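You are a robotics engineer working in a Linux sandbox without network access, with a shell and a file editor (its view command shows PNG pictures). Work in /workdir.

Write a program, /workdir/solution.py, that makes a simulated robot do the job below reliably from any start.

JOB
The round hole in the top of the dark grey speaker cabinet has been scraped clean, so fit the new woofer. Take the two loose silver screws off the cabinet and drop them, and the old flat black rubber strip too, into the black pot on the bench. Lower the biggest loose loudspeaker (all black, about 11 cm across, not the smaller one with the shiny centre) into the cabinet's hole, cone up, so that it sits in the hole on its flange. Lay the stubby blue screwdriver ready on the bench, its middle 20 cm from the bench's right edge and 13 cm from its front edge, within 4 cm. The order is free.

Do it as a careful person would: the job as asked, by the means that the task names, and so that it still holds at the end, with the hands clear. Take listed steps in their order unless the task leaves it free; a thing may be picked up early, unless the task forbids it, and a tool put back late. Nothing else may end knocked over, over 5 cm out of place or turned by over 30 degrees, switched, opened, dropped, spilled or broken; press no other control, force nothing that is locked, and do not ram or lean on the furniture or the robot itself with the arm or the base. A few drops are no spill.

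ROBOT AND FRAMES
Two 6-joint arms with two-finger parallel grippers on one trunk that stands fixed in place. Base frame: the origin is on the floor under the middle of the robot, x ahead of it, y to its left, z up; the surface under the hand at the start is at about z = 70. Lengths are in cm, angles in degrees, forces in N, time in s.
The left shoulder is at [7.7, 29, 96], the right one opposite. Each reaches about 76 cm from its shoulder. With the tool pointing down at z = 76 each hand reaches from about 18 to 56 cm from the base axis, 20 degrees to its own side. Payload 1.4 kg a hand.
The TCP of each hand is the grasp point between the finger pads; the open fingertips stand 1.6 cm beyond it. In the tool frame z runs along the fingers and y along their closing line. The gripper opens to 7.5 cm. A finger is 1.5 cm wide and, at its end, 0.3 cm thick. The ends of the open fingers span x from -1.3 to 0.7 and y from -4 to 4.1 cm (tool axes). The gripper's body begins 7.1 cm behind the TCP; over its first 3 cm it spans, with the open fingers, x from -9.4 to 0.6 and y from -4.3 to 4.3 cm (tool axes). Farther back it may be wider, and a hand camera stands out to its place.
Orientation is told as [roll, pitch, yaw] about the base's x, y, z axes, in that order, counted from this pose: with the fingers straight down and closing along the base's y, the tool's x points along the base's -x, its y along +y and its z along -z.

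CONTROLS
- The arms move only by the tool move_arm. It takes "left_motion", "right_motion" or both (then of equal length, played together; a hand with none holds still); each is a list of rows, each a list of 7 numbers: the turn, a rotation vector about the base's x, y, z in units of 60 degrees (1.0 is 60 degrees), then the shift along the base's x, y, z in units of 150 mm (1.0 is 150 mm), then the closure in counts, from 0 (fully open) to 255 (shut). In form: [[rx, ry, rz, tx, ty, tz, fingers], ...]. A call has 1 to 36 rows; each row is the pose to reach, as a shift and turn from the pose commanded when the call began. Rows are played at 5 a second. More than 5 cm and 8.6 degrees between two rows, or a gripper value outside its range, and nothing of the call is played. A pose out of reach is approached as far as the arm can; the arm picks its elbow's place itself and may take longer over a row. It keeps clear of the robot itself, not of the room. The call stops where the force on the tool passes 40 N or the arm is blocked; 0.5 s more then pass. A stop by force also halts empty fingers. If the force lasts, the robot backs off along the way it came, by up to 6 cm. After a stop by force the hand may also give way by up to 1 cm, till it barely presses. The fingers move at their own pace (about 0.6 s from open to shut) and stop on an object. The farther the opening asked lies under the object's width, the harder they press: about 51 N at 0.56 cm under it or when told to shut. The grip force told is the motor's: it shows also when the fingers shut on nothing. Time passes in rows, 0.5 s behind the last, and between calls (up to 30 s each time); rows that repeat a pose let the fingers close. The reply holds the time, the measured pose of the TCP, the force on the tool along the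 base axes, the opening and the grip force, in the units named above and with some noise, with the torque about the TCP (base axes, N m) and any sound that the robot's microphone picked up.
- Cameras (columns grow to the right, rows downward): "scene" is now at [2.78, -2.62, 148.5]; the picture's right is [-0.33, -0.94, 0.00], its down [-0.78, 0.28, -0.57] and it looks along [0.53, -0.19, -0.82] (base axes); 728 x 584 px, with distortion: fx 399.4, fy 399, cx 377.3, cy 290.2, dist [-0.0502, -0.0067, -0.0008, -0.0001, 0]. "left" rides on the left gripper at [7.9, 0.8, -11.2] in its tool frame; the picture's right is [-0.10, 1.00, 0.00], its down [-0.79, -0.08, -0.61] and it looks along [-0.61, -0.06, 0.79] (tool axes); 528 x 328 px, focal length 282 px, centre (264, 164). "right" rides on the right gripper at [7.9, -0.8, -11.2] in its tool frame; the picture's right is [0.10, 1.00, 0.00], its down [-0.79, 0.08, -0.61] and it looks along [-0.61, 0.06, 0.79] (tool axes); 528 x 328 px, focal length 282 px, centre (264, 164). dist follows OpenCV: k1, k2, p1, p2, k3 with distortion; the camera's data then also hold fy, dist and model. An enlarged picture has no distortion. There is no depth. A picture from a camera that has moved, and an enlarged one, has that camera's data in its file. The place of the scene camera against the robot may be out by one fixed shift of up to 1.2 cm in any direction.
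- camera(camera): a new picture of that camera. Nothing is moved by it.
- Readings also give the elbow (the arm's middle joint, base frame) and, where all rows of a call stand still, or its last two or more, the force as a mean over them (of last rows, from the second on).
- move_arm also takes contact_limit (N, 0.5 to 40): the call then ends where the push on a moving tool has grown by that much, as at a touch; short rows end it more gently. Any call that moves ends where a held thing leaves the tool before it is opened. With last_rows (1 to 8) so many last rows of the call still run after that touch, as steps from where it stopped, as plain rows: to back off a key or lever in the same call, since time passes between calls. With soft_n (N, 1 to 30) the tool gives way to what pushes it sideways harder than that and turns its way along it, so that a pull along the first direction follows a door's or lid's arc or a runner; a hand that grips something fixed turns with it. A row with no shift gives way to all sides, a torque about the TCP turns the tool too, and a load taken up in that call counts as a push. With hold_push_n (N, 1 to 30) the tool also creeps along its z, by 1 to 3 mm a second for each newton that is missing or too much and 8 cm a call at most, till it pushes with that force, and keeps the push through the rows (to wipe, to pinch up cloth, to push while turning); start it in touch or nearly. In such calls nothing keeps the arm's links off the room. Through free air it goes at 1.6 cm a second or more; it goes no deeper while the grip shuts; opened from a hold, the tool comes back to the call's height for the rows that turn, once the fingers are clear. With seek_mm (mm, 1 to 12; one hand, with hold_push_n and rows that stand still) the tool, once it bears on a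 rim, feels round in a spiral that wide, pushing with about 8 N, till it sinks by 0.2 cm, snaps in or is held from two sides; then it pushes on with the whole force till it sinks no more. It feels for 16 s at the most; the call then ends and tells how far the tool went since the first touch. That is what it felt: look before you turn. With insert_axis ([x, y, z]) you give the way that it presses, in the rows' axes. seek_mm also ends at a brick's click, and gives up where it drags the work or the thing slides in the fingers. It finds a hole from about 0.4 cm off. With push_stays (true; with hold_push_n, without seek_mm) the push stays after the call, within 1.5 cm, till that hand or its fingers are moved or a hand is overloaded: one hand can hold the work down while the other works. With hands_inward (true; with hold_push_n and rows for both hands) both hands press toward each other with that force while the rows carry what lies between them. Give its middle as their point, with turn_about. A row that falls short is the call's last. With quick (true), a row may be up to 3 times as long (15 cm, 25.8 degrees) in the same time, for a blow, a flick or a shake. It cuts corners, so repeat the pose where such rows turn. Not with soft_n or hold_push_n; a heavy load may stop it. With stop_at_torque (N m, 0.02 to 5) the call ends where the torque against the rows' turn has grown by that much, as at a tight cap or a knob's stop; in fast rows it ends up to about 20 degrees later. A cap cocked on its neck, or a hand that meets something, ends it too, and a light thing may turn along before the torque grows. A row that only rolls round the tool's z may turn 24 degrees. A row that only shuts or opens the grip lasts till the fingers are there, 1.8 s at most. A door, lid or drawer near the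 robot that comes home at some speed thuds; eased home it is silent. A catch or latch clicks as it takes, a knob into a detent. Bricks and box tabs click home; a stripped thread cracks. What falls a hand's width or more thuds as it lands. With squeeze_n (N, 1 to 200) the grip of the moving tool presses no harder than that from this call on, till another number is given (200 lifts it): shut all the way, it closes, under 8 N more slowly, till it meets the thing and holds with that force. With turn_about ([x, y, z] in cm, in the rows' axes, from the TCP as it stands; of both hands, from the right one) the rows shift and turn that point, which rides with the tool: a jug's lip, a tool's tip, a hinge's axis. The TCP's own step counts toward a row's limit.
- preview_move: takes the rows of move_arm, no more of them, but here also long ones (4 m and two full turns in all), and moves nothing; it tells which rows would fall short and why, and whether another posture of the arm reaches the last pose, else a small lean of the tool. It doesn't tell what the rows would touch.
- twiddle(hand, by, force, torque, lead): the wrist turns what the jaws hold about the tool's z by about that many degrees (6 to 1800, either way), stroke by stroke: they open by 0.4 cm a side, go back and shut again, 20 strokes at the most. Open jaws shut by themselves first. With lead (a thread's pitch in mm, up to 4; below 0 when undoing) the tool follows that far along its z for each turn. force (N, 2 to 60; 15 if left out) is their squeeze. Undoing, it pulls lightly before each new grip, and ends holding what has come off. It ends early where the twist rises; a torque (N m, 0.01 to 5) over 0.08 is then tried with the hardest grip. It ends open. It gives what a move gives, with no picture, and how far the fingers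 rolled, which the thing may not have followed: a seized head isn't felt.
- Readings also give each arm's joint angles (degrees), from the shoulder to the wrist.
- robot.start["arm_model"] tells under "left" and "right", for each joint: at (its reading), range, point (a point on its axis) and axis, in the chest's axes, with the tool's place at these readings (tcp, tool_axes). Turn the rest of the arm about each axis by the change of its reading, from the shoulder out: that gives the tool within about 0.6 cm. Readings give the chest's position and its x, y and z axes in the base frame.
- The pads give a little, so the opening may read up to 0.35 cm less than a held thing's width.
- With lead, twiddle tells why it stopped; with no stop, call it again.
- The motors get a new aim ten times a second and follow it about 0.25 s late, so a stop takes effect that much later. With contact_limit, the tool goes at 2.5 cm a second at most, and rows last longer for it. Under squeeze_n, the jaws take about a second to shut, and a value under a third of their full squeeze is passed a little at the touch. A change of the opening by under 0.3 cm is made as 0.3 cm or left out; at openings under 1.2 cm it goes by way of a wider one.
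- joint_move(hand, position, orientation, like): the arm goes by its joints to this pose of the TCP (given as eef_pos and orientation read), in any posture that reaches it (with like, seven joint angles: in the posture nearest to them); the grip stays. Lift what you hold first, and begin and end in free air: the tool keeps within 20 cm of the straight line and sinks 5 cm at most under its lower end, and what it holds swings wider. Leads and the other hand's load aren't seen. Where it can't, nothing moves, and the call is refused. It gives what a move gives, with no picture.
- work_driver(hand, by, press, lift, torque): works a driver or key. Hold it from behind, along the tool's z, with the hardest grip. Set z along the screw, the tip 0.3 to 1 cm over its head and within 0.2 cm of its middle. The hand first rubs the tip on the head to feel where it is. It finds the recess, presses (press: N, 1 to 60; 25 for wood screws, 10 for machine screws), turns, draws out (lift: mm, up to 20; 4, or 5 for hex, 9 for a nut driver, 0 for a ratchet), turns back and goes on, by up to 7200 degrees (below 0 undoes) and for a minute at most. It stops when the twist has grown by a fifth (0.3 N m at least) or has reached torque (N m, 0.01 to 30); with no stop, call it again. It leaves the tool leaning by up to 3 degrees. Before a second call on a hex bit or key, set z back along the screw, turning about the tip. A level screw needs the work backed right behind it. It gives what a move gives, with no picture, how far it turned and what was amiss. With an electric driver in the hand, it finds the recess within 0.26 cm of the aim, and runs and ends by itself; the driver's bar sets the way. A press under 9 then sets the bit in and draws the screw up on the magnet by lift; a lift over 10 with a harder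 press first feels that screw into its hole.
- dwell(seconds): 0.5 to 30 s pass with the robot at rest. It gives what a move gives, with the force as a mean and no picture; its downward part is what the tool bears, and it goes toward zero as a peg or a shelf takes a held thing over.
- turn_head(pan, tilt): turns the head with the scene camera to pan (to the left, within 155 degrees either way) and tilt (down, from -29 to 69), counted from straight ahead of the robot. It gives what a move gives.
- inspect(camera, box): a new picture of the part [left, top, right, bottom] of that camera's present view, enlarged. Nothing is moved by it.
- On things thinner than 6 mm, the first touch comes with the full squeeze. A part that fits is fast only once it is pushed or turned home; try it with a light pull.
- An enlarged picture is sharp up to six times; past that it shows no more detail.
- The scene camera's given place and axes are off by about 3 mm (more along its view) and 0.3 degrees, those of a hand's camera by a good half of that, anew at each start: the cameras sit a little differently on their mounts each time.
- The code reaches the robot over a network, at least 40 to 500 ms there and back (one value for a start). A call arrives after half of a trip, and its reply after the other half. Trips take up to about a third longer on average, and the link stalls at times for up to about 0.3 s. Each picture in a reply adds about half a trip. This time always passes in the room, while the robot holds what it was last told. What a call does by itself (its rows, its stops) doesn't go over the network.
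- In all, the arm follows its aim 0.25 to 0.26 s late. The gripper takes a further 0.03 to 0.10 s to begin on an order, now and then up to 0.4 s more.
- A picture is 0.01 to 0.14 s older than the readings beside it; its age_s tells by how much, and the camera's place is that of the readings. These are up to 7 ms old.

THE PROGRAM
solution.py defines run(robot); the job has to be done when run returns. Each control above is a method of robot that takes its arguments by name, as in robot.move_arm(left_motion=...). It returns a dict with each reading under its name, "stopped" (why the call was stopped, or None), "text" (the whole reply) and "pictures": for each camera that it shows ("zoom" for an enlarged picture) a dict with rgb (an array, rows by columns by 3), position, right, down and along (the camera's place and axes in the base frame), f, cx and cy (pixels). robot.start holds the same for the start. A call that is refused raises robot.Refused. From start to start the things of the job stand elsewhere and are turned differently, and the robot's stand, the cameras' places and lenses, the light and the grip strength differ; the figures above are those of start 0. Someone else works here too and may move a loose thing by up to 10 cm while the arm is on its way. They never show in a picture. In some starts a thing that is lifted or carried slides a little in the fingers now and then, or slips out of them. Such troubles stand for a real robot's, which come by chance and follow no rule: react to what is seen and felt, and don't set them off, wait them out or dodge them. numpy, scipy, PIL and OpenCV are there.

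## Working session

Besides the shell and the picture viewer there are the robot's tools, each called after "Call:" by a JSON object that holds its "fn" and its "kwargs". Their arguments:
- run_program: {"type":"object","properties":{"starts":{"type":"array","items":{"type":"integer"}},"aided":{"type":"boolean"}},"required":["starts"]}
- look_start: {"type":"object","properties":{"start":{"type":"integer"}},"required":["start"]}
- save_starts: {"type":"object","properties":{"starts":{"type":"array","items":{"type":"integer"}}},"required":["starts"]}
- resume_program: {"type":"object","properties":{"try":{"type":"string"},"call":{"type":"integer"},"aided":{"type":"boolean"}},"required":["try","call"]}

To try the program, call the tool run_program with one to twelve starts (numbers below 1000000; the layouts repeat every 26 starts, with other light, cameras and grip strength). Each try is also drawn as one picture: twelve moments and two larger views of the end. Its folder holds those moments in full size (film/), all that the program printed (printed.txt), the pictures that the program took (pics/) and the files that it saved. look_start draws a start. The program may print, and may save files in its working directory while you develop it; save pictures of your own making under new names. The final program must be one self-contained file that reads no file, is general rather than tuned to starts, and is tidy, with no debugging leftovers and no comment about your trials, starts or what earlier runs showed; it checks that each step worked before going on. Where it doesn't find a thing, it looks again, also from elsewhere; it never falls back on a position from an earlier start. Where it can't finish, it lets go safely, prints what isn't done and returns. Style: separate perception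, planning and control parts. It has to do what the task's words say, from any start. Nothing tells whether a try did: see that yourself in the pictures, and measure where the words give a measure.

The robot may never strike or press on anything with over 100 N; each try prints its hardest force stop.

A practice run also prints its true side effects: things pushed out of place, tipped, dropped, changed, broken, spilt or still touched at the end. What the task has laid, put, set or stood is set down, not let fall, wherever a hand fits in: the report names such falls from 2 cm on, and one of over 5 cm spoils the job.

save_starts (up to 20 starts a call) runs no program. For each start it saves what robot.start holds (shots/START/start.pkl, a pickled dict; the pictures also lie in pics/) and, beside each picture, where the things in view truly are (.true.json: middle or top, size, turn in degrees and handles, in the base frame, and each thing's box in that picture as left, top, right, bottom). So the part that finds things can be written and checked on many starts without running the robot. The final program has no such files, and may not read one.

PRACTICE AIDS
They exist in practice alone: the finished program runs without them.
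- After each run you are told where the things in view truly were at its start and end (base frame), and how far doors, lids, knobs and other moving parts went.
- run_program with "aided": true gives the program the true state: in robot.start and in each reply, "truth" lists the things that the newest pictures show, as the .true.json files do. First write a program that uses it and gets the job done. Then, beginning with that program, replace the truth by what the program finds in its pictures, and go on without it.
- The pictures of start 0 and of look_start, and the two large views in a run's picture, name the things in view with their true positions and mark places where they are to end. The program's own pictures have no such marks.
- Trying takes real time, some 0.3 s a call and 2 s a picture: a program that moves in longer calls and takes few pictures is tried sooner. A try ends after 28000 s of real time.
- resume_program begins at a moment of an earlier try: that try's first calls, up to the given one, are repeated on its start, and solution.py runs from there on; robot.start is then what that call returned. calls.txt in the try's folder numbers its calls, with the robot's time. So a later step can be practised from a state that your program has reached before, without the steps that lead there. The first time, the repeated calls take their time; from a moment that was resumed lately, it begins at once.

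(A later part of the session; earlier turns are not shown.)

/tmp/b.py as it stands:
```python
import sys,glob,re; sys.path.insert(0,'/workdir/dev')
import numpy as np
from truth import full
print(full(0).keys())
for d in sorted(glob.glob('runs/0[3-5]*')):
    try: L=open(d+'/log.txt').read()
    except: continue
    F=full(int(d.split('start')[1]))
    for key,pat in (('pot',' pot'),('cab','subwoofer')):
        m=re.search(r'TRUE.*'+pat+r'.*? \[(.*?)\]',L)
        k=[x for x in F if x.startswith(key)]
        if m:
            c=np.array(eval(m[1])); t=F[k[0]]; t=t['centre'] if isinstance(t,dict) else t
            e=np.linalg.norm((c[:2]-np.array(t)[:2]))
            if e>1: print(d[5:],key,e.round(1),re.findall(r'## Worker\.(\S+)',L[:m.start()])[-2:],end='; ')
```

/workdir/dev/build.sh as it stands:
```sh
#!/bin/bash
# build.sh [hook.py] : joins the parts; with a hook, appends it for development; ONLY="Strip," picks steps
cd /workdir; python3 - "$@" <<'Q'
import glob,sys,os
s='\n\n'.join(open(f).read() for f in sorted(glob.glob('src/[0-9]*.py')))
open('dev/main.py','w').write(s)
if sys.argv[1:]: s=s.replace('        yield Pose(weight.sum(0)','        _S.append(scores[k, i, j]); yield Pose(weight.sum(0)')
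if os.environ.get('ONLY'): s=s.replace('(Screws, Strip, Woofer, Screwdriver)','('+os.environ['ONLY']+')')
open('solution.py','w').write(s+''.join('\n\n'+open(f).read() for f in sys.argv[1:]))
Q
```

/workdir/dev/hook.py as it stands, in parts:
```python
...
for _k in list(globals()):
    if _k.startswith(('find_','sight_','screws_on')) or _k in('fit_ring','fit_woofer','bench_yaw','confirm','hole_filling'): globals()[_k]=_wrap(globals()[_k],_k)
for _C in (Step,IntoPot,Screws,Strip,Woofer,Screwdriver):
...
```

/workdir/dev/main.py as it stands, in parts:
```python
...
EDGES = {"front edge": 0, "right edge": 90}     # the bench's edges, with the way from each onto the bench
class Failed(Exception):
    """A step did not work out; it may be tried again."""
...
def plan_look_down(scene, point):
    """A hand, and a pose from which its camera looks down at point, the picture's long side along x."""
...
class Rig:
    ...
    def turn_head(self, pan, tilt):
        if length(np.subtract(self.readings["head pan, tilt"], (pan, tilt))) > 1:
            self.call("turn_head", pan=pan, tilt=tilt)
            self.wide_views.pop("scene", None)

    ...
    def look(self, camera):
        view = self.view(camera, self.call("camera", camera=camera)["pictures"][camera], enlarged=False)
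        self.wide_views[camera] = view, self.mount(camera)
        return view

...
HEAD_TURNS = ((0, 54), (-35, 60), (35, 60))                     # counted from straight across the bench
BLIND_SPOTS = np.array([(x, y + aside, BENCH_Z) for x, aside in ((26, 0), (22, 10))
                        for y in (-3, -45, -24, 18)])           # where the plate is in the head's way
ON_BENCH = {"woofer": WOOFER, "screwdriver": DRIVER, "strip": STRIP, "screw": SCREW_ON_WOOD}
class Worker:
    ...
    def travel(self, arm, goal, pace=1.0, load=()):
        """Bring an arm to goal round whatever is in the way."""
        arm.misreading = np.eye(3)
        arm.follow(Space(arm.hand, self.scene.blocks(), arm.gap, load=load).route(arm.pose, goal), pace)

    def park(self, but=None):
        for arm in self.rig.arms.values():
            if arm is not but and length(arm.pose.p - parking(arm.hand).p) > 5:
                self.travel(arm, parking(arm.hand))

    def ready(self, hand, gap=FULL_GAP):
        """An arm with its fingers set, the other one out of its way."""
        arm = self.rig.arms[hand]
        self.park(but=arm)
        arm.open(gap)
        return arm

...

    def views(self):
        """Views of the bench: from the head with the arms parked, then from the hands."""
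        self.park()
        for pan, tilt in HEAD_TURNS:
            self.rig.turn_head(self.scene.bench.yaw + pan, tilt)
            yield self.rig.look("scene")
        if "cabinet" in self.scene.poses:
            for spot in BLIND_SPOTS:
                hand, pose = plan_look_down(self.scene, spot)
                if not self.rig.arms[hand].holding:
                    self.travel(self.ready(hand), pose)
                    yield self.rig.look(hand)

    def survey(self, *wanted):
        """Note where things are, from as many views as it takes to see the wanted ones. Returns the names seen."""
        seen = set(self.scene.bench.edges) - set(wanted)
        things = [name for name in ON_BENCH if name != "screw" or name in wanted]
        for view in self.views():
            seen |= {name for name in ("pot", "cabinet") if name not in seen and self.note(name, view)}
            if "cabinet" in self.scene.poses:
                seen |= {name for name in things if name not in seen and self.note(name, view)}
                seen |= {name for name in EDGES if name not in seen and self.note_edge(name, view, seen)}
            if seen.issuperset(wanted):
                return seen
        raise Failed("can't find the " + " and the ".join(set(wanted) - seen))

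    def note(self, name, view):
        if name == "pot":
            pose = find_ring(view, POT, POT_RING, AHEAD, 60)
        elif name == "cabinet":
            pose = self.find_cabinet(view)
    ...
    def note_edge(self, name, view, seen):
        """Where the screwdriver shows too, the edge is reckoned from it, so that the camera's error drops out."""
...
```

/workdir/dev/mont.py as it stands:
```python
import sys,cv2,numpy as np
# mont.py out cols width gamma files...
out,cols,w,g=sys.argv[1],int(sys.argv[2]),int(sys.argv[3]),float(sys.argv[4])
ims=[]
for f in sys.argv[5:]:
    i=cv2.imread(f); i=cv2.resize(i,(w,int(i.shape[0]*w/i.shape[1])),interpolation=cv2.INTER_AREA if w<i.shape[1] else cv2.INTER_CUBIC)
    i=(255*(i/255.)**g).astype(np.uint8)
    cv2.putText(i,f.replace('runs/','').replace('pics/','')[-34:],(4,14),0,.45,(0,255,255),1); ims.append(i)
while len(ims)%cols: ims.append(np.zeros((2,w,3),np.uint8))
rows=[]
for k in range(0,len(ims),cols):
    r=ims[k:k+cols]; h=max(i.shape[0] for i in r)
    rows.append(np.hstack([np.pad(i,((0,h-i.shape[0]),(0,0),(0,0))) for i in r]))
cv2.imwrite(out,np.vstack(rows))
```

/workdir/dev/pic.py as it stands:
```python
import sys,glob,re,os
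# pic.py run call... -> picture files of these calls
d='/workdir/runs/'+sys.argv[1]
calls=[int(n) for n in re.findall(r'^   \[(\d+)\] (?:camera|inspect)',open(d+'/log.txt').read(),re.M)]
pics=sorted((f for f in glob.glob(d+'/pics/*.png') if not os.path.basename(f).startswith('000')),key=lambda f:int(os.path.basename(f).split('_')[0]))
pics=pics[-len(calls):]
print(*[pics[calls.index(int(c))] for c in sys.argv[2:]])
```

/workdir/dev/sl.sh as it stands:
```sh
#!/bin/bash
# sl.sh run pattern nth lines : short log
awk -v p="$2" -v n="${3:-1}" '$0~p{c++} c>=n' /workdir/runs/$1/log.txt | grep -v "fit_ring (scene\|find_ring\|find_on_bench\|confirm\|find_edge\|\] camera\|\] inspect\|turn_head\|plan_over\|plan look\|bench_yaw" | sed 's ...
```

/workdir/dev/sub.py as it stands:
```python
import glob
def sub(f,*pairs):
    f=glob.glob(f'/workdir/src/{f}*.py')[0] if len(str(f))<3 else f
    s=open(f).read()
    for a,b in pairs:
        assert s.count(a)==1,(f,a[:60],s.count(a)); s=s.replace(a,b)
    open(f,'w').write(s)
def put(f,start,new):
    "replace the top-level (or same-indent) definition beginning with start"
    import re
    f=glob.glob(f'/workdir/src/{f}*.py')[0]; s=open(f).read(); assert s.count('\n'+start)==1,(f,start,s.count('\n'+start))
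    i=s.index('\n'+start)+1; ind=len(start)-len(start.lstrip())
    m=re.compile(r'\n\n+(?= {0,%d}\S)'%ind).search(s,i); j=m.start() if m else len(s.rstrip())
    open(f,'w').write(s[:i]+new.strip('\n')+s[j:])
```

```bash
cd /workdir; sed -i "s/t=t\['centre'\] if isinstance(t,dict) else t/t=t[0] if isinstance(t,tuple) else t/" /tmp/b.py; python3 /tmp/b.py | tail -1; echo; grep "TRUE.*pot" runs/052_start318/log.txt; python3 dev/mont.py /tmp/h.png 2 528 0.7 $(python3 dev/pic.py 052_start318 74 91 108 84)
```

```text
042_start149 pot 1.5 ['Strip.done', 'Strip.take']; 046_start173 pot 1.1 ['Woofer.take', 'Woofer.put']; 046_start175 pot 1.3 ['Strip.done', 'Strip.take']; 052_start318 cab 28.0 ['Woofer.push', 'Woofer.done']; 
       TRUE low black pot [47.3, 26.8, 74.3] 159.0 0
       TRUE low black pot [49.7, 26.6, 74.3] 165.0 0
```

View /tmp/h.png

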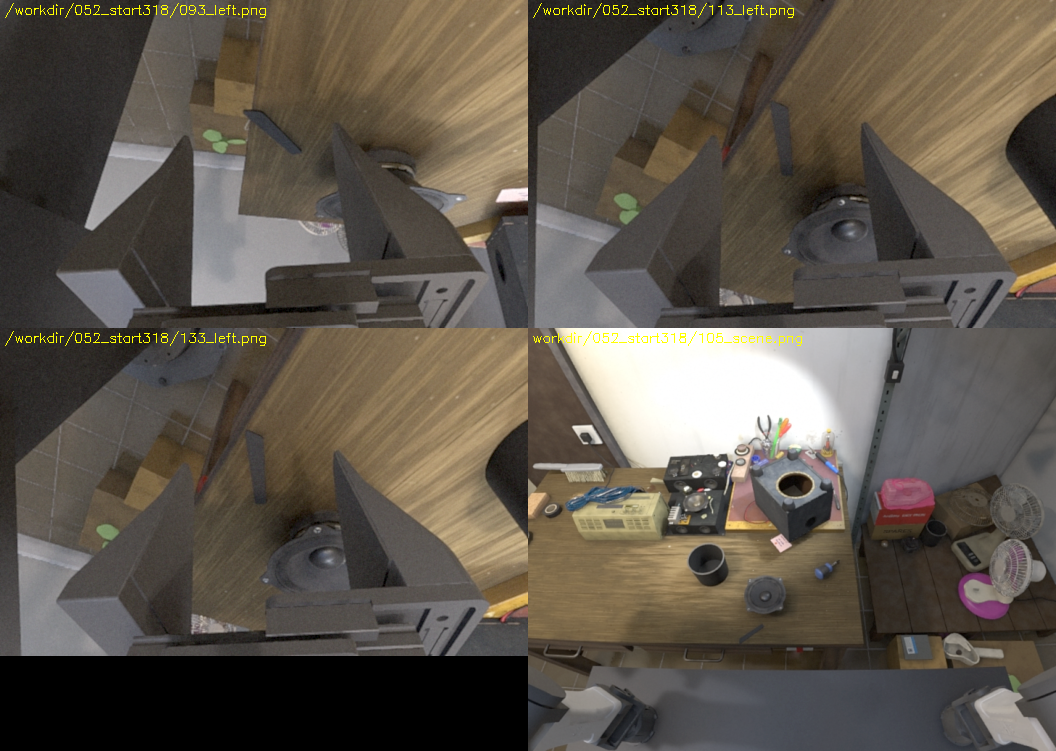

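```bash
cd /workdir; python3 - <<'Q'
import sys; sys.path.insert(0,'dev')
from sub import *
put('5','    def views(self):','''
    def head_views(self):
        """Views of the bench from the head, with the arms out of the way."""
        self.park()
        for pan, tilt in HEAD_TURNS:
            self.rig.turn_head(self.scene.bench.yaw + pan, tilt)
            yield self.rig.look("scene")

    def hand_views(self):
        """Views from the hands of what the head can't see."""
        for spot in BLIND_SPOTS:
            hand, pose = plan_look_down(self.scene, spot)
            if not self.rig.arms[hand].holding:
                self.travel(self.ready(hand), pose)
                yield self.rig.look(hand)
''')
put('5','    def survey(self','''
    def survey(self, *wanted):
        """Note where things are, from as many views as it takes to see the wanted ones. Returns the names seen."""
        seen = set(self.scene.bench.edges) - set(wanted)
        things = [name for name in ON_BENCH if name != "screw" or name in wanted]
        for views in (self.head_views, self.hand_views):
            for view in views():
                seen |= {name for name in ("pot", "cabinet") if name not in seen and self.note(name, view)}
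                if "cabinet" in self.scene.poses:
                    seen |= {name for name in things if name not in seen and self.note(name, view)}
                    seen |= {name for name in EDGES if name not in seen and self.note_edge(name, view, seen)}
                if seen.issuperset(wanted):
                    return seen
            if "cabinet" not in (seen if "cabinet" in wanted else self.scene.poses):
                break       # the arms could run into it
        raise Failed("can't find the " + " and the ".join(set(wanted) - seen))
''')
sub('/workdir/dev/hook.py',("('fit_ring','fit_woofer',","('fit_ring','fit_held_woofer','fit_woofer',"))
Q
bash dev/build.sh dev/hook.py; grep -n "TRUE.*pot\|## Worker" runs/052_start318/log.txt | grep -B3 "49.7" | cut -c1-60; grep -B3 -A1 "cabinet is not" runs/052_start317/log.txt | cut -c1-200
```

```text
326:## Worker.Woofer.take
331:       TRUE low black pot [47.3, 26.8, 74.3] 159.0 0
339:## Worker.Woofer.put
346:       TRUE low black pot [49.7, 26.6, 74.3] 165.0 0
   [41] l 35r [ 42.58 -46.2   -7.4 ] -> [57.5   5.9  97.59] az-32/45 F [-7.0, 3.6, -1.6] gap 2.57 
   [42] inspect left
   fit_ring (left <[69.02 -3.43 87.12] y36 t0.0> 5.50) -> None
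  !! Worker.Screws.take the cabinet is not where it was
## Worker.Step.let_go
```

Call:
{"fn": "run_program", "kwargs": {"starts": [318,324,325,326,327,328,329,330,331,332,333,334], "aided": true}}

```text
start 318: the program ran to its end; ended at 589 s after 226 calls; force stops 0; side effects: none; picture: runs/057_start318/film.png
truly, at the start (base frame, cm): black rubber strip middle [28.2, 12.8, 70.1], turned -51.0 degrees; black pot top [47.7, 26.8, 70.4], turned 158.0 degrees; new four-inch woofer middle [38.5, 9.6, 72.4], turned 93.0 degrees; round woofer hole top [68.8, 1.3, 82.3], turned -54.0 degrees; stubby screwdriver middle [48.9, -8.8, 71.6], turned -50.0 degrees; repair bench top top [61.5, 44.8, 70.0], turned -90.0 degrees; low black pot middle [47.7, 26.8, 74.3], turned 158.0 degrees; iron socket switch middle [27.2, 0.0, 61.1], turned to -12.0 degrees (shut -12.0, open 12.0); right bench drawer middle [42.5, 28.0, 59.7], slid to 0.0 (shut 0.0, open 28.0); terminal tag middle [66.4, 31.8, 75.1], turned -40.0 degrees; pink repair ticket middle [59.0, 6.2, 70.1], its own corners [[60.1, 9.8, 70.0], [55.3, 6.2, 70.0], [57.9, 2.6, 70.0], [62.8, 6.1, 70.0]], 100% lying open; amplifier board middle [65.6, 39.7, 76.6], turned -90.0 degrees
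truly, at the end (base frame, cm): black rubber strip middle [47.7, 26.8, 71.1], turned 0.0 degrees; new four-inch woofer middle [68.4, 1.1, 84.8], turned 92.0 degrees; stubby screwdriver middle [40.1, 2.6, 71.6], turned -50.0 degrees; repair bench top top [61.5, 44.8, 70.0], turned -90.0 degrees
truly, parts that move: iron socket switch turns from -12 (shut) to 12 (open) degrees: -12 at the start, -12 to -12 on the way, -12 at the end; right bench drawer slides from 0 (shut) to 280 (open) mm: 0 at the start, 0 to 0 on the way, 0 at the end; radio volume knob turns from 0 (shut) to 270 (open) degrees: 0 at the start, 0 to 0 on the way, 0 at the end; radio tuning knob turns from 0 (shut) to 270 (open) degrees: 0 at the start, 0 to 0 on the way, 0 at the end; radio tone knob turns from 0 (shut) to 270 (open) degrees: 0 at the start, 0 to 0 on the way, 0 at the end
strip: the fingers shut to 0.0 cm
screwdriver: the fingers shut to 0.0 cm
screwdriver: it is not where it was
screwdriver: it is not where it was
screwdriver: it is not where it was

start 324: the program ran to its end; ended at 371 s after 160 calls; force stops 0; side effects: none; picture: runs/057_start324/film.png
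truly, at the start (base frame, cm): black rubber strip middle [33.9, 19.9, 70.1], turned 128.0 degrees; new four-inch woofer middle [45.3, 0.0, 72.4], turned 92.0 degrees; round woofer hole top [68.8, -8.7, 82.3], turned -54.0 degrees; stubby screwdriver middle [46.7, -21.1, 71.6], turned -169.0 degrees; repair bench top top [61.5, 34.8, 70.0], turned -90.0 degrees; iron socket switch middle [27.2, -10.0, 61.1], turned to -12.0 degrees (shut -12.0, open 12.0); radio tone knob middle [64.1, 45.6, 80.6], turned to 0.0 degrees (shut 0.0, open 270.0); radio tuning knob middle [64.1, 43.3, 80.6], turned to 0.0 degrees (shut 0.0, open 270.0); radio volume knob middle [64.1, 41.0, 80.6], turned to 0.0 degrees (shut 0.0, open 270.0); pink repair ticket middle [59.0, -3.8, 70.1], its own corners [[60.1, -0.2, 70.0], [55.3, -3.8, 70.0], [57.9, -7.4, 70.0], [62.7, -3.9, 70.0]], 100% lying open
truly, at the end (base frame, cm): black rubber strip middle [51.3, 17.9, 70.7], turned -172.0 degrees; new four-inch woofer middle [68.4, -8.7, 84.8], turned 91.0 degrees; stubby screwdriver middle [39.7, -8.2, 71.6], turned -168.0 degrees; repair bench top top [61.5, 34.8, 70.0], turned -90.0 degrees
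truly, parts that move: iron socket switch turns from -12 (shut) to 12 (open) degrees: -12 at the start, -12 to -12 on the way, -12 at the end; radio tone knob turns from 0 (shut) to 270 (open) degrees: 0 at the start, 0 to 0 on the way, 0 at the end; radio tuning knob turns from 0 (shut) to 270 (open) degrees: 0 at the start, 0 to 0 on the way, 0 at the end; radio volume knob turns from 0 (shut) to 270 (open) degrees: 0 at the start, 0 to 0 on the way, 0 at the end; right bench drawer slides from 0 (shut) to 280 (open) mm: 0 at the start, 0 to 0 on the way, 0 at the end; work lamp switch turns from -12 (shut) to 12 (open) degrees: 12 at the start, 12 to 12 on the way, 12 at the end

start 325: the program ran to its end; ended at 462 s after 180 calls; force stops 0; side effects: none; picture: runs/057_start325/film.png
truly, at the start (base frame, cm): black rubber strip middle [38.0, 2.1, 70.1], turned 58.0 degrees; black pot top [43.7, 13.0, 70.4], turned -11.0 degrees; new four-inch woofer middle [32.2, -17.1, 72.4], turned -124.0 degrees; round woofer hole top [68.8, -8.7, 82.3], turned -54.0 degrees; stubby screwdriver middle [46.5, -17.8, 71.6], turned -143.0 degrees; repair bench top top [61.5, 34.8, 70.0], turned -90.0 degrees; low black pot middle [43.7, 13.0, 74.3], turned -11.0 degrees; iron socket switch middle [27.2, -10.0, 61.1], turned to -12.0 degrees (shut -12.0, open 12.0); pink repair ticket middle [59.0, -3.8, 70.1], its own corners [[60.1, -0.2, 70.0], [55.3, -3.8, 70.0], [57.9, -7.4, 70.0], [62.7, -3.9, 70.0]], 100% lying open
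truly, at the end (base frame, cm): black rubber strip middle [44.0, 12.7, 70.9], turned 169.0 degrees; black pot top [43.7, 13.0, 70.4], turned -11.0 degrees; new four-inch woofer middle [68.5, -8.5, 84.8], turned -107.0 degrees; stubby screwdriver middle [40.0, -8.3, 71.6], turned -162.0 degrees; repair bench top top [61.5, 34.8, 70.0], turned -90.0 degrees
truly, parts that move: iron socket switch turns from -12 (shut) to 12 (open) degrees: -12 at the start, -12 to -12 on the way, -12 at the end; right bench drawer slides from 0 (shut) to 280 (open) mm: 0 at the start, 0 to 0 on the way, 0 at the end; radio volume knob turns from 0 (shut) to 270 (open) degrees: 0 at the start, 0 to 0 on the way, 0 at the end; radio tuning knob turns from 0 (shut) to 270 (open) degrees: 0 at the start, 0 to 0 on the way, 0 at the end; radio tone knob turns from 0 (shut) to 270 (open) degrees: 0 at the start, 0 to 0 on the way, 0 at the end
screwdriver: the fingers shut to 0.0 cm

start 326: the program ran to its end; ended at 424 s after 176 calls; force stops 0; side effects: none; picture: runs/057_start326/film.png
truly, at the start (base frame, cm): black rubber strip middle [35.2, 8.6, 70.1], turned 80.0 degrees; new four-inch woofer middle [26.8, -14.6, 72.4], turned -9.0 degrees; round woofer hole top [63.8, -8.7, 82.3], turned -54.0 degrees; stubby screwdriver middle [43.2, -20.1, 71.6], turned -72.0 degrees; repair bench top top [56.5, 34.8, 70.0], turned -90.0 degrees; low black pot middle [46.7, 23.4, 74.3], turned 87.0 degrees; pink repair ticket middle [54.0, -3.8, 70.1], its own corners [[55.1, -0.2, 70.0], [50.3, -3.8, 70.0], [52.9, -7.4, 70.0], [57.7, -3.9, 70.0]], 100% lying open; subwoofer cabinet middle [65.7, -7.3, 80.8], turned -54.0 degrees; right bench drawer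 middle [37.5, 18.0, 59.7], slid to 0.0 (shut 0.0, open 28.0)
truly, at the end (base frame, cm): black rubber strip middle [47.1, 22.8, 70.5], turned 180.0 degrees; new four-inch woofer middle [63.6, -8.4, 84.8], turned 44.0 degrees; stubby screwdriver middle [35.5, -8.1, 71.6], turned -64.0 degrees; repair bench top top [56.5, 34.8, 70.0], turned -90.0 degrees
truly, parts that move: right bench drawer slides from 0 (shut) to 280 (open) mm: 0 at the start, 0 to 0 on the way, 0 at the end; radio volume knob turns from 0 (shut) to 270 (open) degrees: 0 at the start, 0 to 0 on the way, 0 at the end; radio tuning knob turns from 0 (shut) to 270 (open) degrees: 0 at the start, 0 to 0 on the way, 0 at the end; radio tone knob turns from 0 (shut) to 270 (open) degrees: 0 at the start, 0 to 0 on the way, 0 at the end; iron socket switch turns from -12 (shut) to 12 (open) degrees: -12 at the start, -12 to -12 on the way, -12 at the end

start 327: the program ran to its end; ended at 405 s after 172 calls; force stops 0; side effects: none; picture: runs/057_start327/film.png
truly, at the start (base frame, cm): black rubber strip middle [39.9, 12.9, 70.1], turned 117.0 degrees; new four-inch woofer middle [45.0, -0.3, 72.4], turned 18.0 degrees; stubby screwdriver middle [45.9, -13.9, 71.6], turned -87.0 degrees; repair bench top top [61.5, 39.8, 70.0], turned -90.0 degrees; low black pot middle [54.0, 23.1, 74.3], turned -150.0 degrees; iron socket switch middle [27.2, -5.0, 61.1], turned to -12.0 degrees (shut -12.0, open 12.0); right bench drawer middle [42.5, 23.0, 59.7], slid to 0.0 (shut 0.0, open 28.0)
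truly, at the end (base frame, cm): black rubber strip middle [54.5, 23.2, 70.7], turned 173.0 degrees; new four-inch woofer middle [69.1, -3.4, 84.8], turned 2.0 degrees; stubby screwdriver middle [40.2, -2.9, 71.6], turned -80.0 degrees; repair bench top top [61.5, 39.8, 70.0], turned -90.0 degrees
truly, parts that move: iron socket switch turns from -12 (shut) to 12 (open) degrees: -12 at the start, -12 to -12 on the way, -12 at the end; right bench drawer slides from 0 (shut) to 280 (open) mm: 0 at the start, 0 to 0 on the way, 0 at the end; radio volume knob turns from 0 (shut) to 270 (open) degrees: 0 at the start, 0 to 0 on the way, 0 at the end; radio tuning knob turns from 0 (shut) to 270 (open) degrees: 0 at the start, 0 to 0 on the way, 0 at the end; radio tone knob turns from 0 (shut) to 270 (open) degrees: 0 at the start, 0 to 0 on the way, 0 at the end
strip: the fingers shut to 0.0 cm

start 328: the program ran to its end; ended at 476 s after 191 calls; force stops 0; side effects: none; picture: runs/057_start328/film.png
truly, at the start (base frame, cm): black rubber strip middle [31.3, 19.2, 70.1], turned -64.0 degrees; black pot top [44.4, 13.8, 70.4], turned -77.0 degrees; new four-inch woofer middle [35.0, -7.1, 72.4], turned -165.0 degrees; round woofer hole top [58.8, -8.7, 82.3], turned -54.0 degrees; stubby screwdriver middle [36.3, -18.2, 71.6], turned -178.0 degrees; repair bench top top [51.5, 34.8, 70.0], turned -90.0 degrees; low black pot middle [44.4, 13.8, 74.3], turned -77.0 degrees; pink repair ticket middle [49.0, -3.8, 70.1], its own corners [[50.1, -0.2, 70.0], [45.3, -3.7, 70.0], [47.9, -7.4, 70.0], [52.7, -3.9, 70.0]], 100% lying open; subwoofer cabinet middle [60.7, -7.3, 80.8], turned -54.0 degrees; terminal tag middle [56.4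, 21.8, 75.1], turned -40.0 degrees; amplifier board middle [55.6, 29.7, 76.6], turned -90.0 degrees; three-inch woofer middle [59.9, 24.4, 76.7], turned -78.0 degrees
truly, at the end (base frame, cm): black rubber strip middle [44.0, 13.6, 70.5], turned -48.0 degrees; black pot top [44.4, 13.8, 70.4], turned -77.0 degrees; new four-inch woofer middle [58.9, -9.1, 84.8], turned 162.0 degrees; stubby screwdriver middle [27.9, -8.9, 71.6], turned -138.0 degrees; repair bench top top [51.5, 34.8, 70.0], turned -90.0 degrees
truly, parts that move: radio volume knob turns from 0 (shut) to 270 (open) degrees: 0 at the start, 0 to 0 on the way, 0 at the end; radio tuning knob turns from 0 (shut) to 270 (open) degrees: 0 at the start, 0 to 0 on the way, 0 at the end; radio tone knob turns from 0 (shut) to 270 (open) degrees: 0 at the start, 0 to 0 on the way, 0 at the end
woofer: the fingers shut to 0.0 cm

start 329: the program ran to its end; ended at 908 s after 340 calls; force stops 0; side effects: old screw on the floor; picture: runs/057_start329/film.png
truly, at the start (base frame, cm): black rubber strip middle [38.3, 22.8, 70.1], turned -24.0 degrees; black pot top [45.9, 11.5, 70.4], turned 87.0 degrees; new four-inch woofer middle [32.4, 8.4, 72.4], turned -173.0 degrees; round woofer hole top [68.8, -3.7, 82.3], turned -54.0 degrees; stubby screwdriver middle [46.0, -12.2, 71.6], turned 76.0 degrees; repair bench top top [61.5, 39.8, 70.0], turned -90.0 degrees; low black pot middle [45.9, 11.5, 74.3], turned 87.0 degrees; iron socket switch middle [27.2, -5.0, 61.1], turned to -12.0 degrees (shut -12.0, open 12.0); radio tuning knob middle [64.1, 48.3, 80.6], turned to 0.0 degrees (shut 0.0, open 270.0); radio volume knob middle [64.1, 46.0, 80.6], turned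 to 0.0 degrees (shut 0.0, open 270.0); radio tone knob middle [64.1, 50.6, 80.6], turned to 0.0 degrees (shut 0.0, open 270.0)
truly, at the end (base frame, cm): black rubber strip middle [46.2, 11.9, 70.5], turned -41.0 degrees; black pot top [45.9, 11.5, 70.4], turned 87.0 degrees; new four-inch woofer middle [68.4, -3.6, 84.8], turned -126.0 degrees; stubby screwdriver middle [40.2, -2.9, 71.6], turned 80.0 degrees; repair bench top top [61.5, 39.8, 70.0], turned -90.0 degrees
truly, parts that move: iron socket switch turns from -12 (shut) to 12 (open) degrees: -12 at the start, -12 to -12 on the way, -12 at the end; radio tuning knob turns from 0 (shut) to 270 (open) degrees: 0 at the start, 0 to 0 on the way, 0 at the end; radio volume knob turns from 0 (shut) to 270 (open) degrees: 0 at the start, 0 to 0 on the way, 0 at the end; radio tone knob turns from 0 (shut) to 270 (open) degrees: 0 at the start, 0 to 0 on the way, 0 at the end; right bench drawer slides from 0 (shut) to 280 (open) mm: 0 at the start, 0 to 0 on the way, 0 at the end; lighter key slides from 0 (shut) to 4 (open) mm: -0 at the start, -0 to -0 on the way, -0 at the end
screw: the pot is not where it was
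screw: the pot is not where it was
screw: the pot is not where it was
screw: the pot is not where it was
screw: it has to be taken anew
screw: can't find the screw
screw: can't find the screw
screw: the cabinet is not where it was
screw: can't find the screw
Not done: both screws in the pot

start 330: the program ran to its end; ended at 365 s after 159 calls; force stops 0; side effects: none; picture: runs/057_start330/film.png
truly, at the start (base frame, cm): black rubber strip middle [39.0, 20.6, 70.1], turned -139.0 degrees; new four-inch woofer middle [46.7, 2.2, 72.4], turned 74.0 degrees; stubby screwdriver middle [44.5, -13.7, 71.6], turned 107.0 degrees; repair bench top top [61.5, 39.8, 70.0], turned -90.0 degrees; low black pot middle [54.8, 24.8, 74.3], turned -12.0 degrees; iron socket switch middle [27.2, -5.0, 61.1], turned to -12.0 degrees (shut -12.0, open 12.0); right bench drawer middle [42.5, 23.0, 59.7], slid to 0.0 (shut 0.0, open 28.0)
truly, at the end (base frame, cm): black rubber strip middle [56.2, 25.0, 72.9], turned -1.0 degrees; old screw middle [58.0, 22.5, 70.6], turned 172.0 degrees; new four-inch woofer middle [68.4, -3.5, 84.8], turned 78.0 degrees; stubby screwdriver middle [40.5, -2.7, 71.6], turned 119.0 degrees; repair bench top top [61.5, 39.8, 70.0], turned -90.0 degrees
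truly, parts that move: iron socket switch turns from -12 (shut) to 12 (open) degrees: -12 at the start, -12 to -12 on the way, -12 at the end; right bench drawer slides from 0 (shut) to 280 (open) mm: 0 at the start, 0 to 0 on the way, 0 at the end; radio volume knob turns from 0 (shut) to 270 (open) degrees: 0 at the start, 0 to 0 on the way, 0 at the end; radio tuning knob turns from 0 (shut) to 270 (open) degrees: 0 at the start, 0 to 0 on the way, 0 at the end; radio tone knob turns from 0 (shut) to 270 (open) degrees: 0 at the start, 0 to 0 on the way, 0 at the end; left bench drawer slides from 0 (shut) to 280 (open) mm: 0 at the start, 0 to 0 on the way, 0 at the end; lighter key slides from 0 (shut) to 4 (open) mm: -0 at the start, -0 to -0 on the way, -0 at the end

start 331: the program ran to its end; ended at 347 s after 149 calls; force stops 0; side effects: none; picture: runs/057_start331/film.png
truly, at the start (base frame, cm): black rubber strip middle [37.5, 22.0, 70.1], turned 170.0 degrees; new four-inch woofer middle [34.9, 3.4, 72.4], turned 104.0 degrees; stubby screwdriver middle [44.1, -11.8, 71.6], turned 157.0 degrees; low black pot middle [50.6, 25.3, 74.3], turned -59.0 degrees; iron socket switch middle [27.2, -5.0, 61.1], turned to -12.0 degrees (shut -12.0, open 12.0); right bench drawer middle [42.5, 23.0, 59.7], slid to 0.0 (shut 0.0, open 28.0)
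truly, at the end (base frame, cm): black rubber strip middle [49.4, 25.3, 73.6], turned 179.0 degrees; new four-inch woofer middle [68.6, -3.3, 84.8], turned 164.0 degrees; stubby screwdriver middle [38.8, -1.8, 71.6], turned 156.0 degrees; repair bench top top [61.5, 39.8, 70.0], turned -90.0 degrees
truly, parts that move: iron socket switch turns from -12 (shut) to 12 (open) degrees: -12 at the start, -12 to -12 on the way, -12 at the end; right bench drawer slides from 0 (shut) to 280 (open) mm: 0 at the start, 0 to 0 on the way, 0 at the end; radio volume knob turns from 0 (shut) to 270 (open) degrees: 0 at the start, 0 to 0 on the way, 0 at the end; radio tuning knob turns from 0 (shut) to 270 (open) degrees: 0 at the start, 0 to 0 on the way, 0 at the end; radio tone knob turns from 0 (shut) to 270 (open) degrees: 0 at the start, 0 to 0 on the way, 0 at the end

start 332: the program ran to its end; ended at 463 s after 166 calls; force stops 0; side effects: none; picture: runs/057_start332/film.png
truly, at the start (base frame, cm): black rubber strip middle [33.3, 3.0, 70.1], turned -105.0 degrees; new four-inch woofer middle [43.1, -0.6, 72.4], turned -94.0 degrees; round woofer hole top [63.8, -3.7, 82.3], turned -54.0 degrees; stubby screwdriver middle [44.4, -13.1, 71.6], turned 21.0 degrees; repair bench top top [56.5, 39.8, 70.0], turned -90.0 degrees; low black pot middle [48.9, 20.5, 74.3], turned -6.0 degrees; iron socket switch middle [22.2, -5.0, 61.1], turned to -12.0 degrees (shut -12.0, open 12.0); pink repair ticket middle [54.0, 1.2, 70.1], its own corners [[55.1, 4.8, 70.0], [50.3, 1.2, 70.0], [52.9, -2.4, 70.0], [57.7, 1.1, 70.0]], 100% lying open; right bench drawer middle [37.5, 23.0, 59.7], slid to 0.0 (shut 0.0, open 28.0); terminal tag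 middle [61.4, 26.8, 75.1], turned -40.0 degrees; subwoofer cabinet middle [65.7, -2.3, 80.8], turned -54.0 degrees; amplifier board middle [60.6, 34.7, 76.6], turned -90.0 degrees
truly, at the end (base frame, cm): black rubber strip middle [49.3, 20.4, 70.7], turned -17.0 degrees; old screw middle [51.3, 20.7, 71.1], turned -177.0 degrees; new four-inch woofer middle [63.7, -3.4, 84.8], turned -104.0 degrees; stubby screwdriver middle [33.8, -2.6, 71.6], turned 49.0 degrees; repair bench top top [56.5, 39.8, 70.0], turned -90.0 degrees
truly, parts that move: iron socket switch turns from -12 (shut) to 12 (open) degrees: -12 at the start, -12 to -12 on the way, -12 at the end; right bench drawer slides from 0 (shut) to 280 (open) mm: 0 at the start, 0 to 0 on the way, 0 at the end; radio volume knob turns from 0 (shut) to 270 (open) degrees: 0 at the start, 0 to 0 on the way, 0 at the end; radio tuning knob turns from 0 (shut) to 270 (open) degrees: 0 at the start, 0 to 0 on the way, 0 at the end; radio tone knob turns from 0 (shut) to 270 (open) degrees: 0 at the start, 0 to 0 on the way, 0 at the end

start 333: the program ran to its end; ended at 427 s after 172 calls; force stops 0; side effects: none; picture: runs/057_start333/film.png
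truly, at the start (base frame, cm): black rubber strip middle [34.7, 22.8, 70.1], turned 72.0 degrees; new four-inch woofer middle [41.1, 0.4, 72.4], turned -103.0 degrees; round woofer hole top [63.8, -3.7, 82.3], turned -54.0 degrees; stubby screwdriver middle [39.8, -14.8, 71.6], turned -99.0 degrees; low black pot middle [48.7, 29.8, 74.3], turned 72.0 degrees; iron socket switch middle [22.2, -5.0, 61.1], turned to -12.0 degrees (shut -12.0, open 12.0); pink repair ticket middle [54.0, 1.2, 70.1], its own corners [[55.1, 4.8, 70.0], [50.3, 1.2, 70.0], [52.9, -2.4, 70.0], [57.7, 1.1, 70.0]], 100% lying open; terminal tag middle [61.4, 26.8, 75.1], turned -40.0 degrees; right bench drawer middle [37.5, 23.0, 59.7], slid to 0.0 (shut 0.0, open 28.0); amplifier board middle [60.6, 34.7, 76.6], turned -90.0 degrees; three-inch woofer middle [64.9, 29.4, 76.7], turned -78.0 degrees
truly, at the end (base frame, cm): black rubber strip middle [49.0, 28.9, 70.5], turned -174.0 degrees; new four-inch woofer middle [63.6, -3.3, 84.8], turned -104.0 degrees; stubby screwdriver middle [35.5, -3.5, 71.6], turned -95.0 degrees; repair bench top top [56.5, 39.8, 70.0], turned -90.0 degrees
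truly, parts that move: iron socket switch turns from -12 (shut) to 12 (open) degrees: -12 at the start, -12 to -12 on the way, -12 at the end; right bench drawer slides from 0 (shut) to 280 (open) mm: 0 at the start, 0 to 0 on the way, 0 at the end; radio volume knob turns from 0 (shut) to 270 (open) degrees: 0 at the start, 0 to 0 on the way, 0 at the end; radio tuning knob turns from 0 (shut) to 270 (open) degrees: 0 at the start, 0 to 0 on the way, 0 at the end; radio tone knob turns from 0 (shut) to 270 (open) degrees: 0 at the start, 0 to 0 on the way, 0 at the end; left bench drawer slides from 0 (shut) to 280 (open) mm: 0 at the start, 0 to 0 on the way, 0 at the end; radio mode slider slides from 0 (shut) to 12 (open) mm: 0 at the start, 0 to 0 on the way, 0 at the end

start 334: the program ran to its end; ended at 401 s after 178 calls; force stops 0; side effects: none; picture: runs/057_start334/film.png
truly, at the start (base frame, cm): black rubber strip middle [38.1, 24.4, 70.1], turned -167.0 degrees; new four-inch woofer middle [32.0, -8.0, 72.4], turned -152.0 degrees; round woofer hole top [68.8, -8.7, 82.3], turned -54.0 degrees; stubby screwdriver middle [47.1, -17.6, 71.6], turned 162.0 degrees; repair bench top top [61.5, 34.8, 70.0], turned -90.0 degrees; low black pot middle [53.3, 22.3, 74.3], turned -138.0 degrees; iron socket switch middle [27.2, -10.0, 61.1], turned to -12.0 degrees (shut -12.0, open 12.0); pink repair ticket middle [59.0, -3.8, 70.1], its own corners [[60.1, -0.2, 70.0], [55.3, -3.8, 70.0], [57.9, -7.4, 70.0], [62.7, -3.9, 70.0]], 100% lying open; right bench drawer middle [42.5, 18.0, 59.7], slid to 0.0 (shut 0.0, open 28.0)
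truly, at the end (base frame, cm): black rubber strip middle [53.9, 21.8, 71.5], turned 176.0 degrees; old screw middle [55.0, 22.3, 70.6], turned 85.0 degrees; old screw middle [56.9, 23.8, 71.1], turned 79.0 degrees; new four-inch woofer middle [68.5, -9.0, 84.8], turned -105.0 degrees; stubby screwdriver middle [39.4, -7.6, 71.6], turned 162.0 degrees; repair bench top top [61.5, 34.8, 70.0], turned -90.0 degrees
truly, parts that move: iron socket switch turns from -12 (shut) to 12 (open) degrees: -12 at the start, -12 to -12 on the way, -12 at the end; right bench drawer slides from 0 (shut) to 280 (open) mm: 0 at the start, 0 to 0 on the way, 0 at the end; radio volume knob turns from 0 (shut) to 270 (open) degrees: 0 at the start, 0 to 0 on the way, 0 at the end; radio tuning knob turns from 0 (shut) to 270 (open) degrees: 0 at the start, 0 to 0 on the way, 0 at the end; radio tone knob turns from 0 (shut) to 270 (open) degrees: 0 at the start, 0 to 0 on the way, 0 at the end; left bench drawer slides from 0 (shut) to 280 (open) mm: 0 at the start, 0 to 0 on the way, 0 at the end
strip: the fingers shut to 0.0 cm
```

```bash
cd /workdir; grep -n -B2 "fit_ring (left.*None\|fit_ring (right.*None" runs/057_start329/log.txt | cut -c1-120 | head -24; python3 dev/mont.py /tmp/h.png 3 440 0.7 $(python3 dev/pic.py 057_start329 $(grep -B1 "fit_ring (\(left\|right\).*None" runs/057_start329/log.txt | grep -o "^   \[[0-9]*" | tr -d '[')) $(python3 dev/pic.py 052_start317 42)
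```

```text
62-   [28] camera left
63-       TRUE old screw [42.6, 12.5, 87.5] -92.0 34
64:   fit_ring (left <[45.86 11.41 78.5 ] y0 t0.0> 5.10) -> None
--
153-   [67] camera left
154-       TRUE old screw [42.2, 12.4, 87.5] -87.0 29
155:   fit_ring (left <[45.86 11.41 78.5 ] y0 t0.0> 5.10) -> None
--
183-   [76] camera left
184-       TRUE old screw [42.0, 12.6, 86.8] -88.0 30
185:   fit_ring (left <[45.86 11.41 78.5 ] y0 t0.0> 5.10) -> None
--
214-   [85] camera left
215-       TRUE old screw [41.9, 12.5, 86.5] -88.0 30
216:   fit_ring (left <[45.86 11.41 78.5 ] y0 t0.0> 5.10) -> None
--
714-   [279] l 36r [ 41.96 -47.92  -7.16] -> [56.34  4.29 97.1 ] az-24/45 F [-3.0, 1.6, -1.4] gap 2.58 
715-   [280] inspect left
716:   fit_ring (left <[68.63 -3.7  86.45] y36 t0.0> 5.50) -> None
```

View /tmp/h.png

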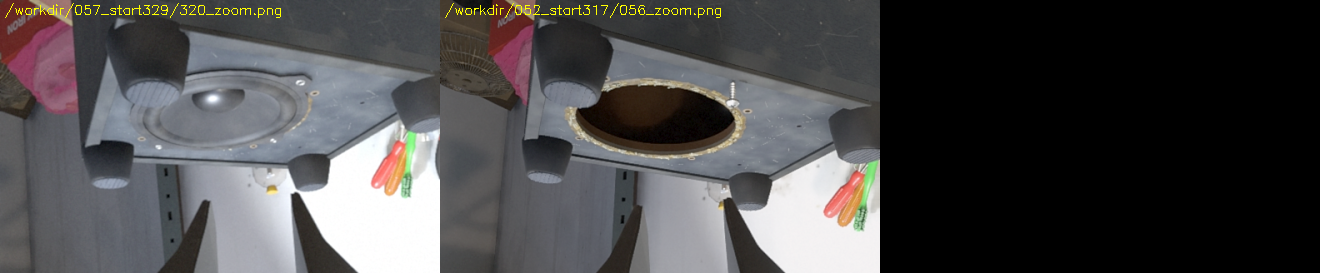

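```bash
cd /workdir; bash dev/sl.sh 057_start329 "\\\\[85\\\\] camera" 1 22 130; python3 dev/mont.py /tmp/h.png 2 528 0.8 $(python3 dev/pic.py 057_start329 28 67)
```

```text
 TRUE old screw [41.9, 12.5, 86.5] -88.0 30
 fit_ring (left <[45.86 11.41 78.5] y0 t0.0> 5.10) -> None
 !! IntoPot.put the pot is not where it was
 [86] l 10r [0.08 -0.04 7.92] -> [41.94 12.64 93.52] az-26/30 F [1.2, -0.2, -1.4] gap 0.54 
## Step.let_go
## Step.set_down
 plan set it down (inf <[36. 25. 70.] y-180 t0.0>)
 !! Step.set_down no way to set it down
## Step.set_down
 plan set it down (inf <[36. 25. 70.] y-180 t0.0>)
 !! Step.set_down no way to set it down
## Step.set_down
 plan set it down (inf <[36. 25. 70.] y-180 t0.0>)
 !! Step.set_down no way to set it down
## Screws.done
 [87] l 27r [-27.09 39.24 10.35] -> [15.12 51.97 104.37] az70/22 F [0.3, -0.6, -2.5] gap 0.54 
 TRUE old screw [14.2, 52.3, 103.8] 3.0 37
 TRUE old screw [14.2, 52.3, 103.9] 3.0 37
 fit_woofer (scene <[32.21 8.03 74.8] y0 t0.0> 0.30) -> <[32.45 8.16 74.42] y-38 t0.1>
 screws_on_cabinet (scene <[68.58 -3.7 86.49] y36 t0.0> SHINING_SCREW) -> ()
 screws_on_cabinet (scene <[68.58 -3.7 86.49] y36 t0.0> SCREW_ON_PANEL) -> ()
 fit_woofer (scene <[32.2 8.02 74.8] y0 t0.0> 0.30) -> <[32.44 8.16 74.43] y-38 t0.1>
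```

View /tmp/h.png

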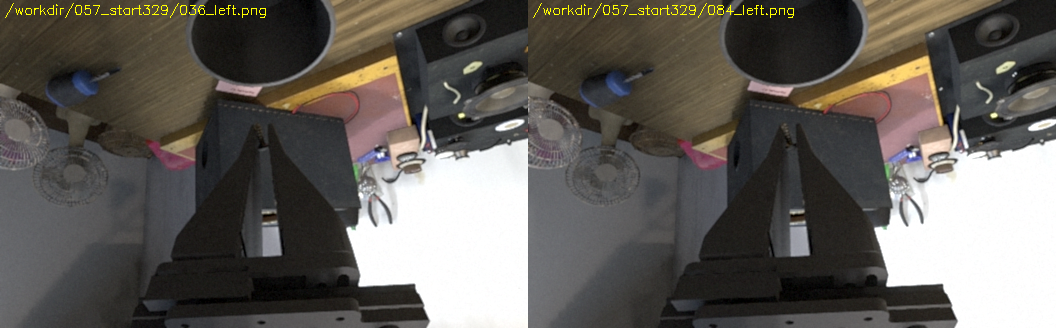

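```bash
cd /workdir; for r in 057_start318 057_start325 052_start314 052_start321; do echo == $r; bash dev/sl.sh $r "Screwdriver.take" 1 22 112 | grep -v "2r \[0\|^##" | grep "TRUE\|plan\|!!\|squeeze"; done;  grep -A6 "Screwdriver.take$" runs/057_start318/log.txt | grep "camera\|find_on\|plan" | cut -c1-150; grep "TRUE stubby" runs/057_start318/log.txt
```

```text
== 057_start318
 plan reach it (3.94 (right <[-2.29 -0. 0.75] y-0 t165.0>))
 [158] r 5r [0. 0. 0.] -> [47.45 -5.89 72.02] az-48/16 F [-4.7, -2.2, 8.5] gap 0.0 squeeze_n
 !! Screwdriver.take the fingers shut to 0.0 cm
 TRUE stubby screwdriver [55.0, -8.6, 71.6] -65.0 0
== 057_start325
 plan reach it (4.21 (right <[-1.93 -0. 0.6] y-0 t165.0>))
 [142] r 5r [0. 0. 0.] -> [48.28 -16.09 71.52] az37/16 F [-5.5, -1.0, 8.1] gap 0.0 squeeze_n
 !! Screwdriver.take the fingers shut to 0.0 cm
 TRUE stubby screwdriver [53.9, -14.2, 71.6] -167.0 0
 plan reach it (14.65 (left <[-2.32 -0.46 0.6] y-146 t140.7>))
== 052_start314
 plan reach it (8.26 (right <[-2.3 0.22 0.72] y-14 t151.3>))
 [182] r 5r [0. 0. 0.] -> [19.18 -35.15 72.26] az-152/30 F [-0.4, 1.6, 5.9] gap 3.74 squeeze_n
 plan lay it in its place (1.93 <[21.07 -24.53 71.95] y-108 t0.0>)
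== 052_start321
 plan reach it (3.80 (right <[-2.7 0. 0.7] y180 t180.0>))
 [152] r 5r [0. 0. 0.] -> [39.38 -21.31 71.52] az-165/3 F [-6.0, -0.9, 9.5] gap 0.0 squeeze_n
 !! Screwdriver.take the fingers shut to 0.0 cm
 TRUE stubby screwdriver [46.0, -18.8, 71.6] 80.0 0
   plan reach it (3.94 (right <[-2.29 -0.    0.75] y-0 t165.0>))
   [151] camera right
   find_on_bench DRIVER -> 1 (<[48.95 -7.99 71.95] y-48 t0.0>) [0.97]
   plan reach it (4.73 (left <[-3.01 -0.08  0.45] y174 t148.5>))
   [170] camera left
   find_on_bench DRIVER -> 1 (<[ 55.17 -12.37  71.95] y118 t0.0>) [0.72]
   plan reach it (5.26 (left <[-3.01 -0.08  0.45] y174 t148.5>))
   [180] camera left
   find_on_bench DRIVER -> 1 (<[ 55.2  -12.35  71.95] y119 t0.0>) [0.72]
   plan reach it (4.90 (left <[-3.01 -0.08  0.45] y174 t148.5>))
   [190] camera left
   find_on_bench DRIVER -> 1 (<[ 55.34 -12.4   71.95] y117 t0.0>) [0.71]
   plan reach it (5.66 (right <[-2.7  -0.24  0.66] y180 t160.0>))
   [203] camera right
   find_on_bench DRIVER -> 1 (<[54.78 -7.99 71.95] y-66 t0.0>) [0.99]
       TRUE stubby screwdriver [55.0, -8.6, 71.6] -65.0 0
       TRUE stubby screwdriver [40.1, 2.6, 71.6] -50.0 0
```

```bash
cd /workdir; python3 dev/mont.py /tmp/h.png 2 528 0.8 $(python3 dev/pic.py 057_start318 170 203); grep -h "find_on_bench DRIVER" -B1 runs/0[3-5]*/log.txt | grep -A1 "camera \(left\|right\)" | grep -o "\[[0-9. ]*\]$" | sort | uniq -c | tr '\n' ' '
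```

```text
      4 [0.61]       1 [0.62]       1 [0.63]       1 [0.64]       1 [0.65]       1 [0.66]       1 [0.68]       1 [0.69]       4 [0.71]       4 [0.72]       1 [0.73]       2 [0.75]       1 [0.78]       1 [0.83]       1 [0.86]       1 [0.89]       5 [0.91]       6 [0.92]       5 [0.93]       6 [0.94]       3 [0.95]       6 [0.96]       8 [0.97]      12 [0.98]      22 [0.99]       1 [0.9]      38 [] 
```

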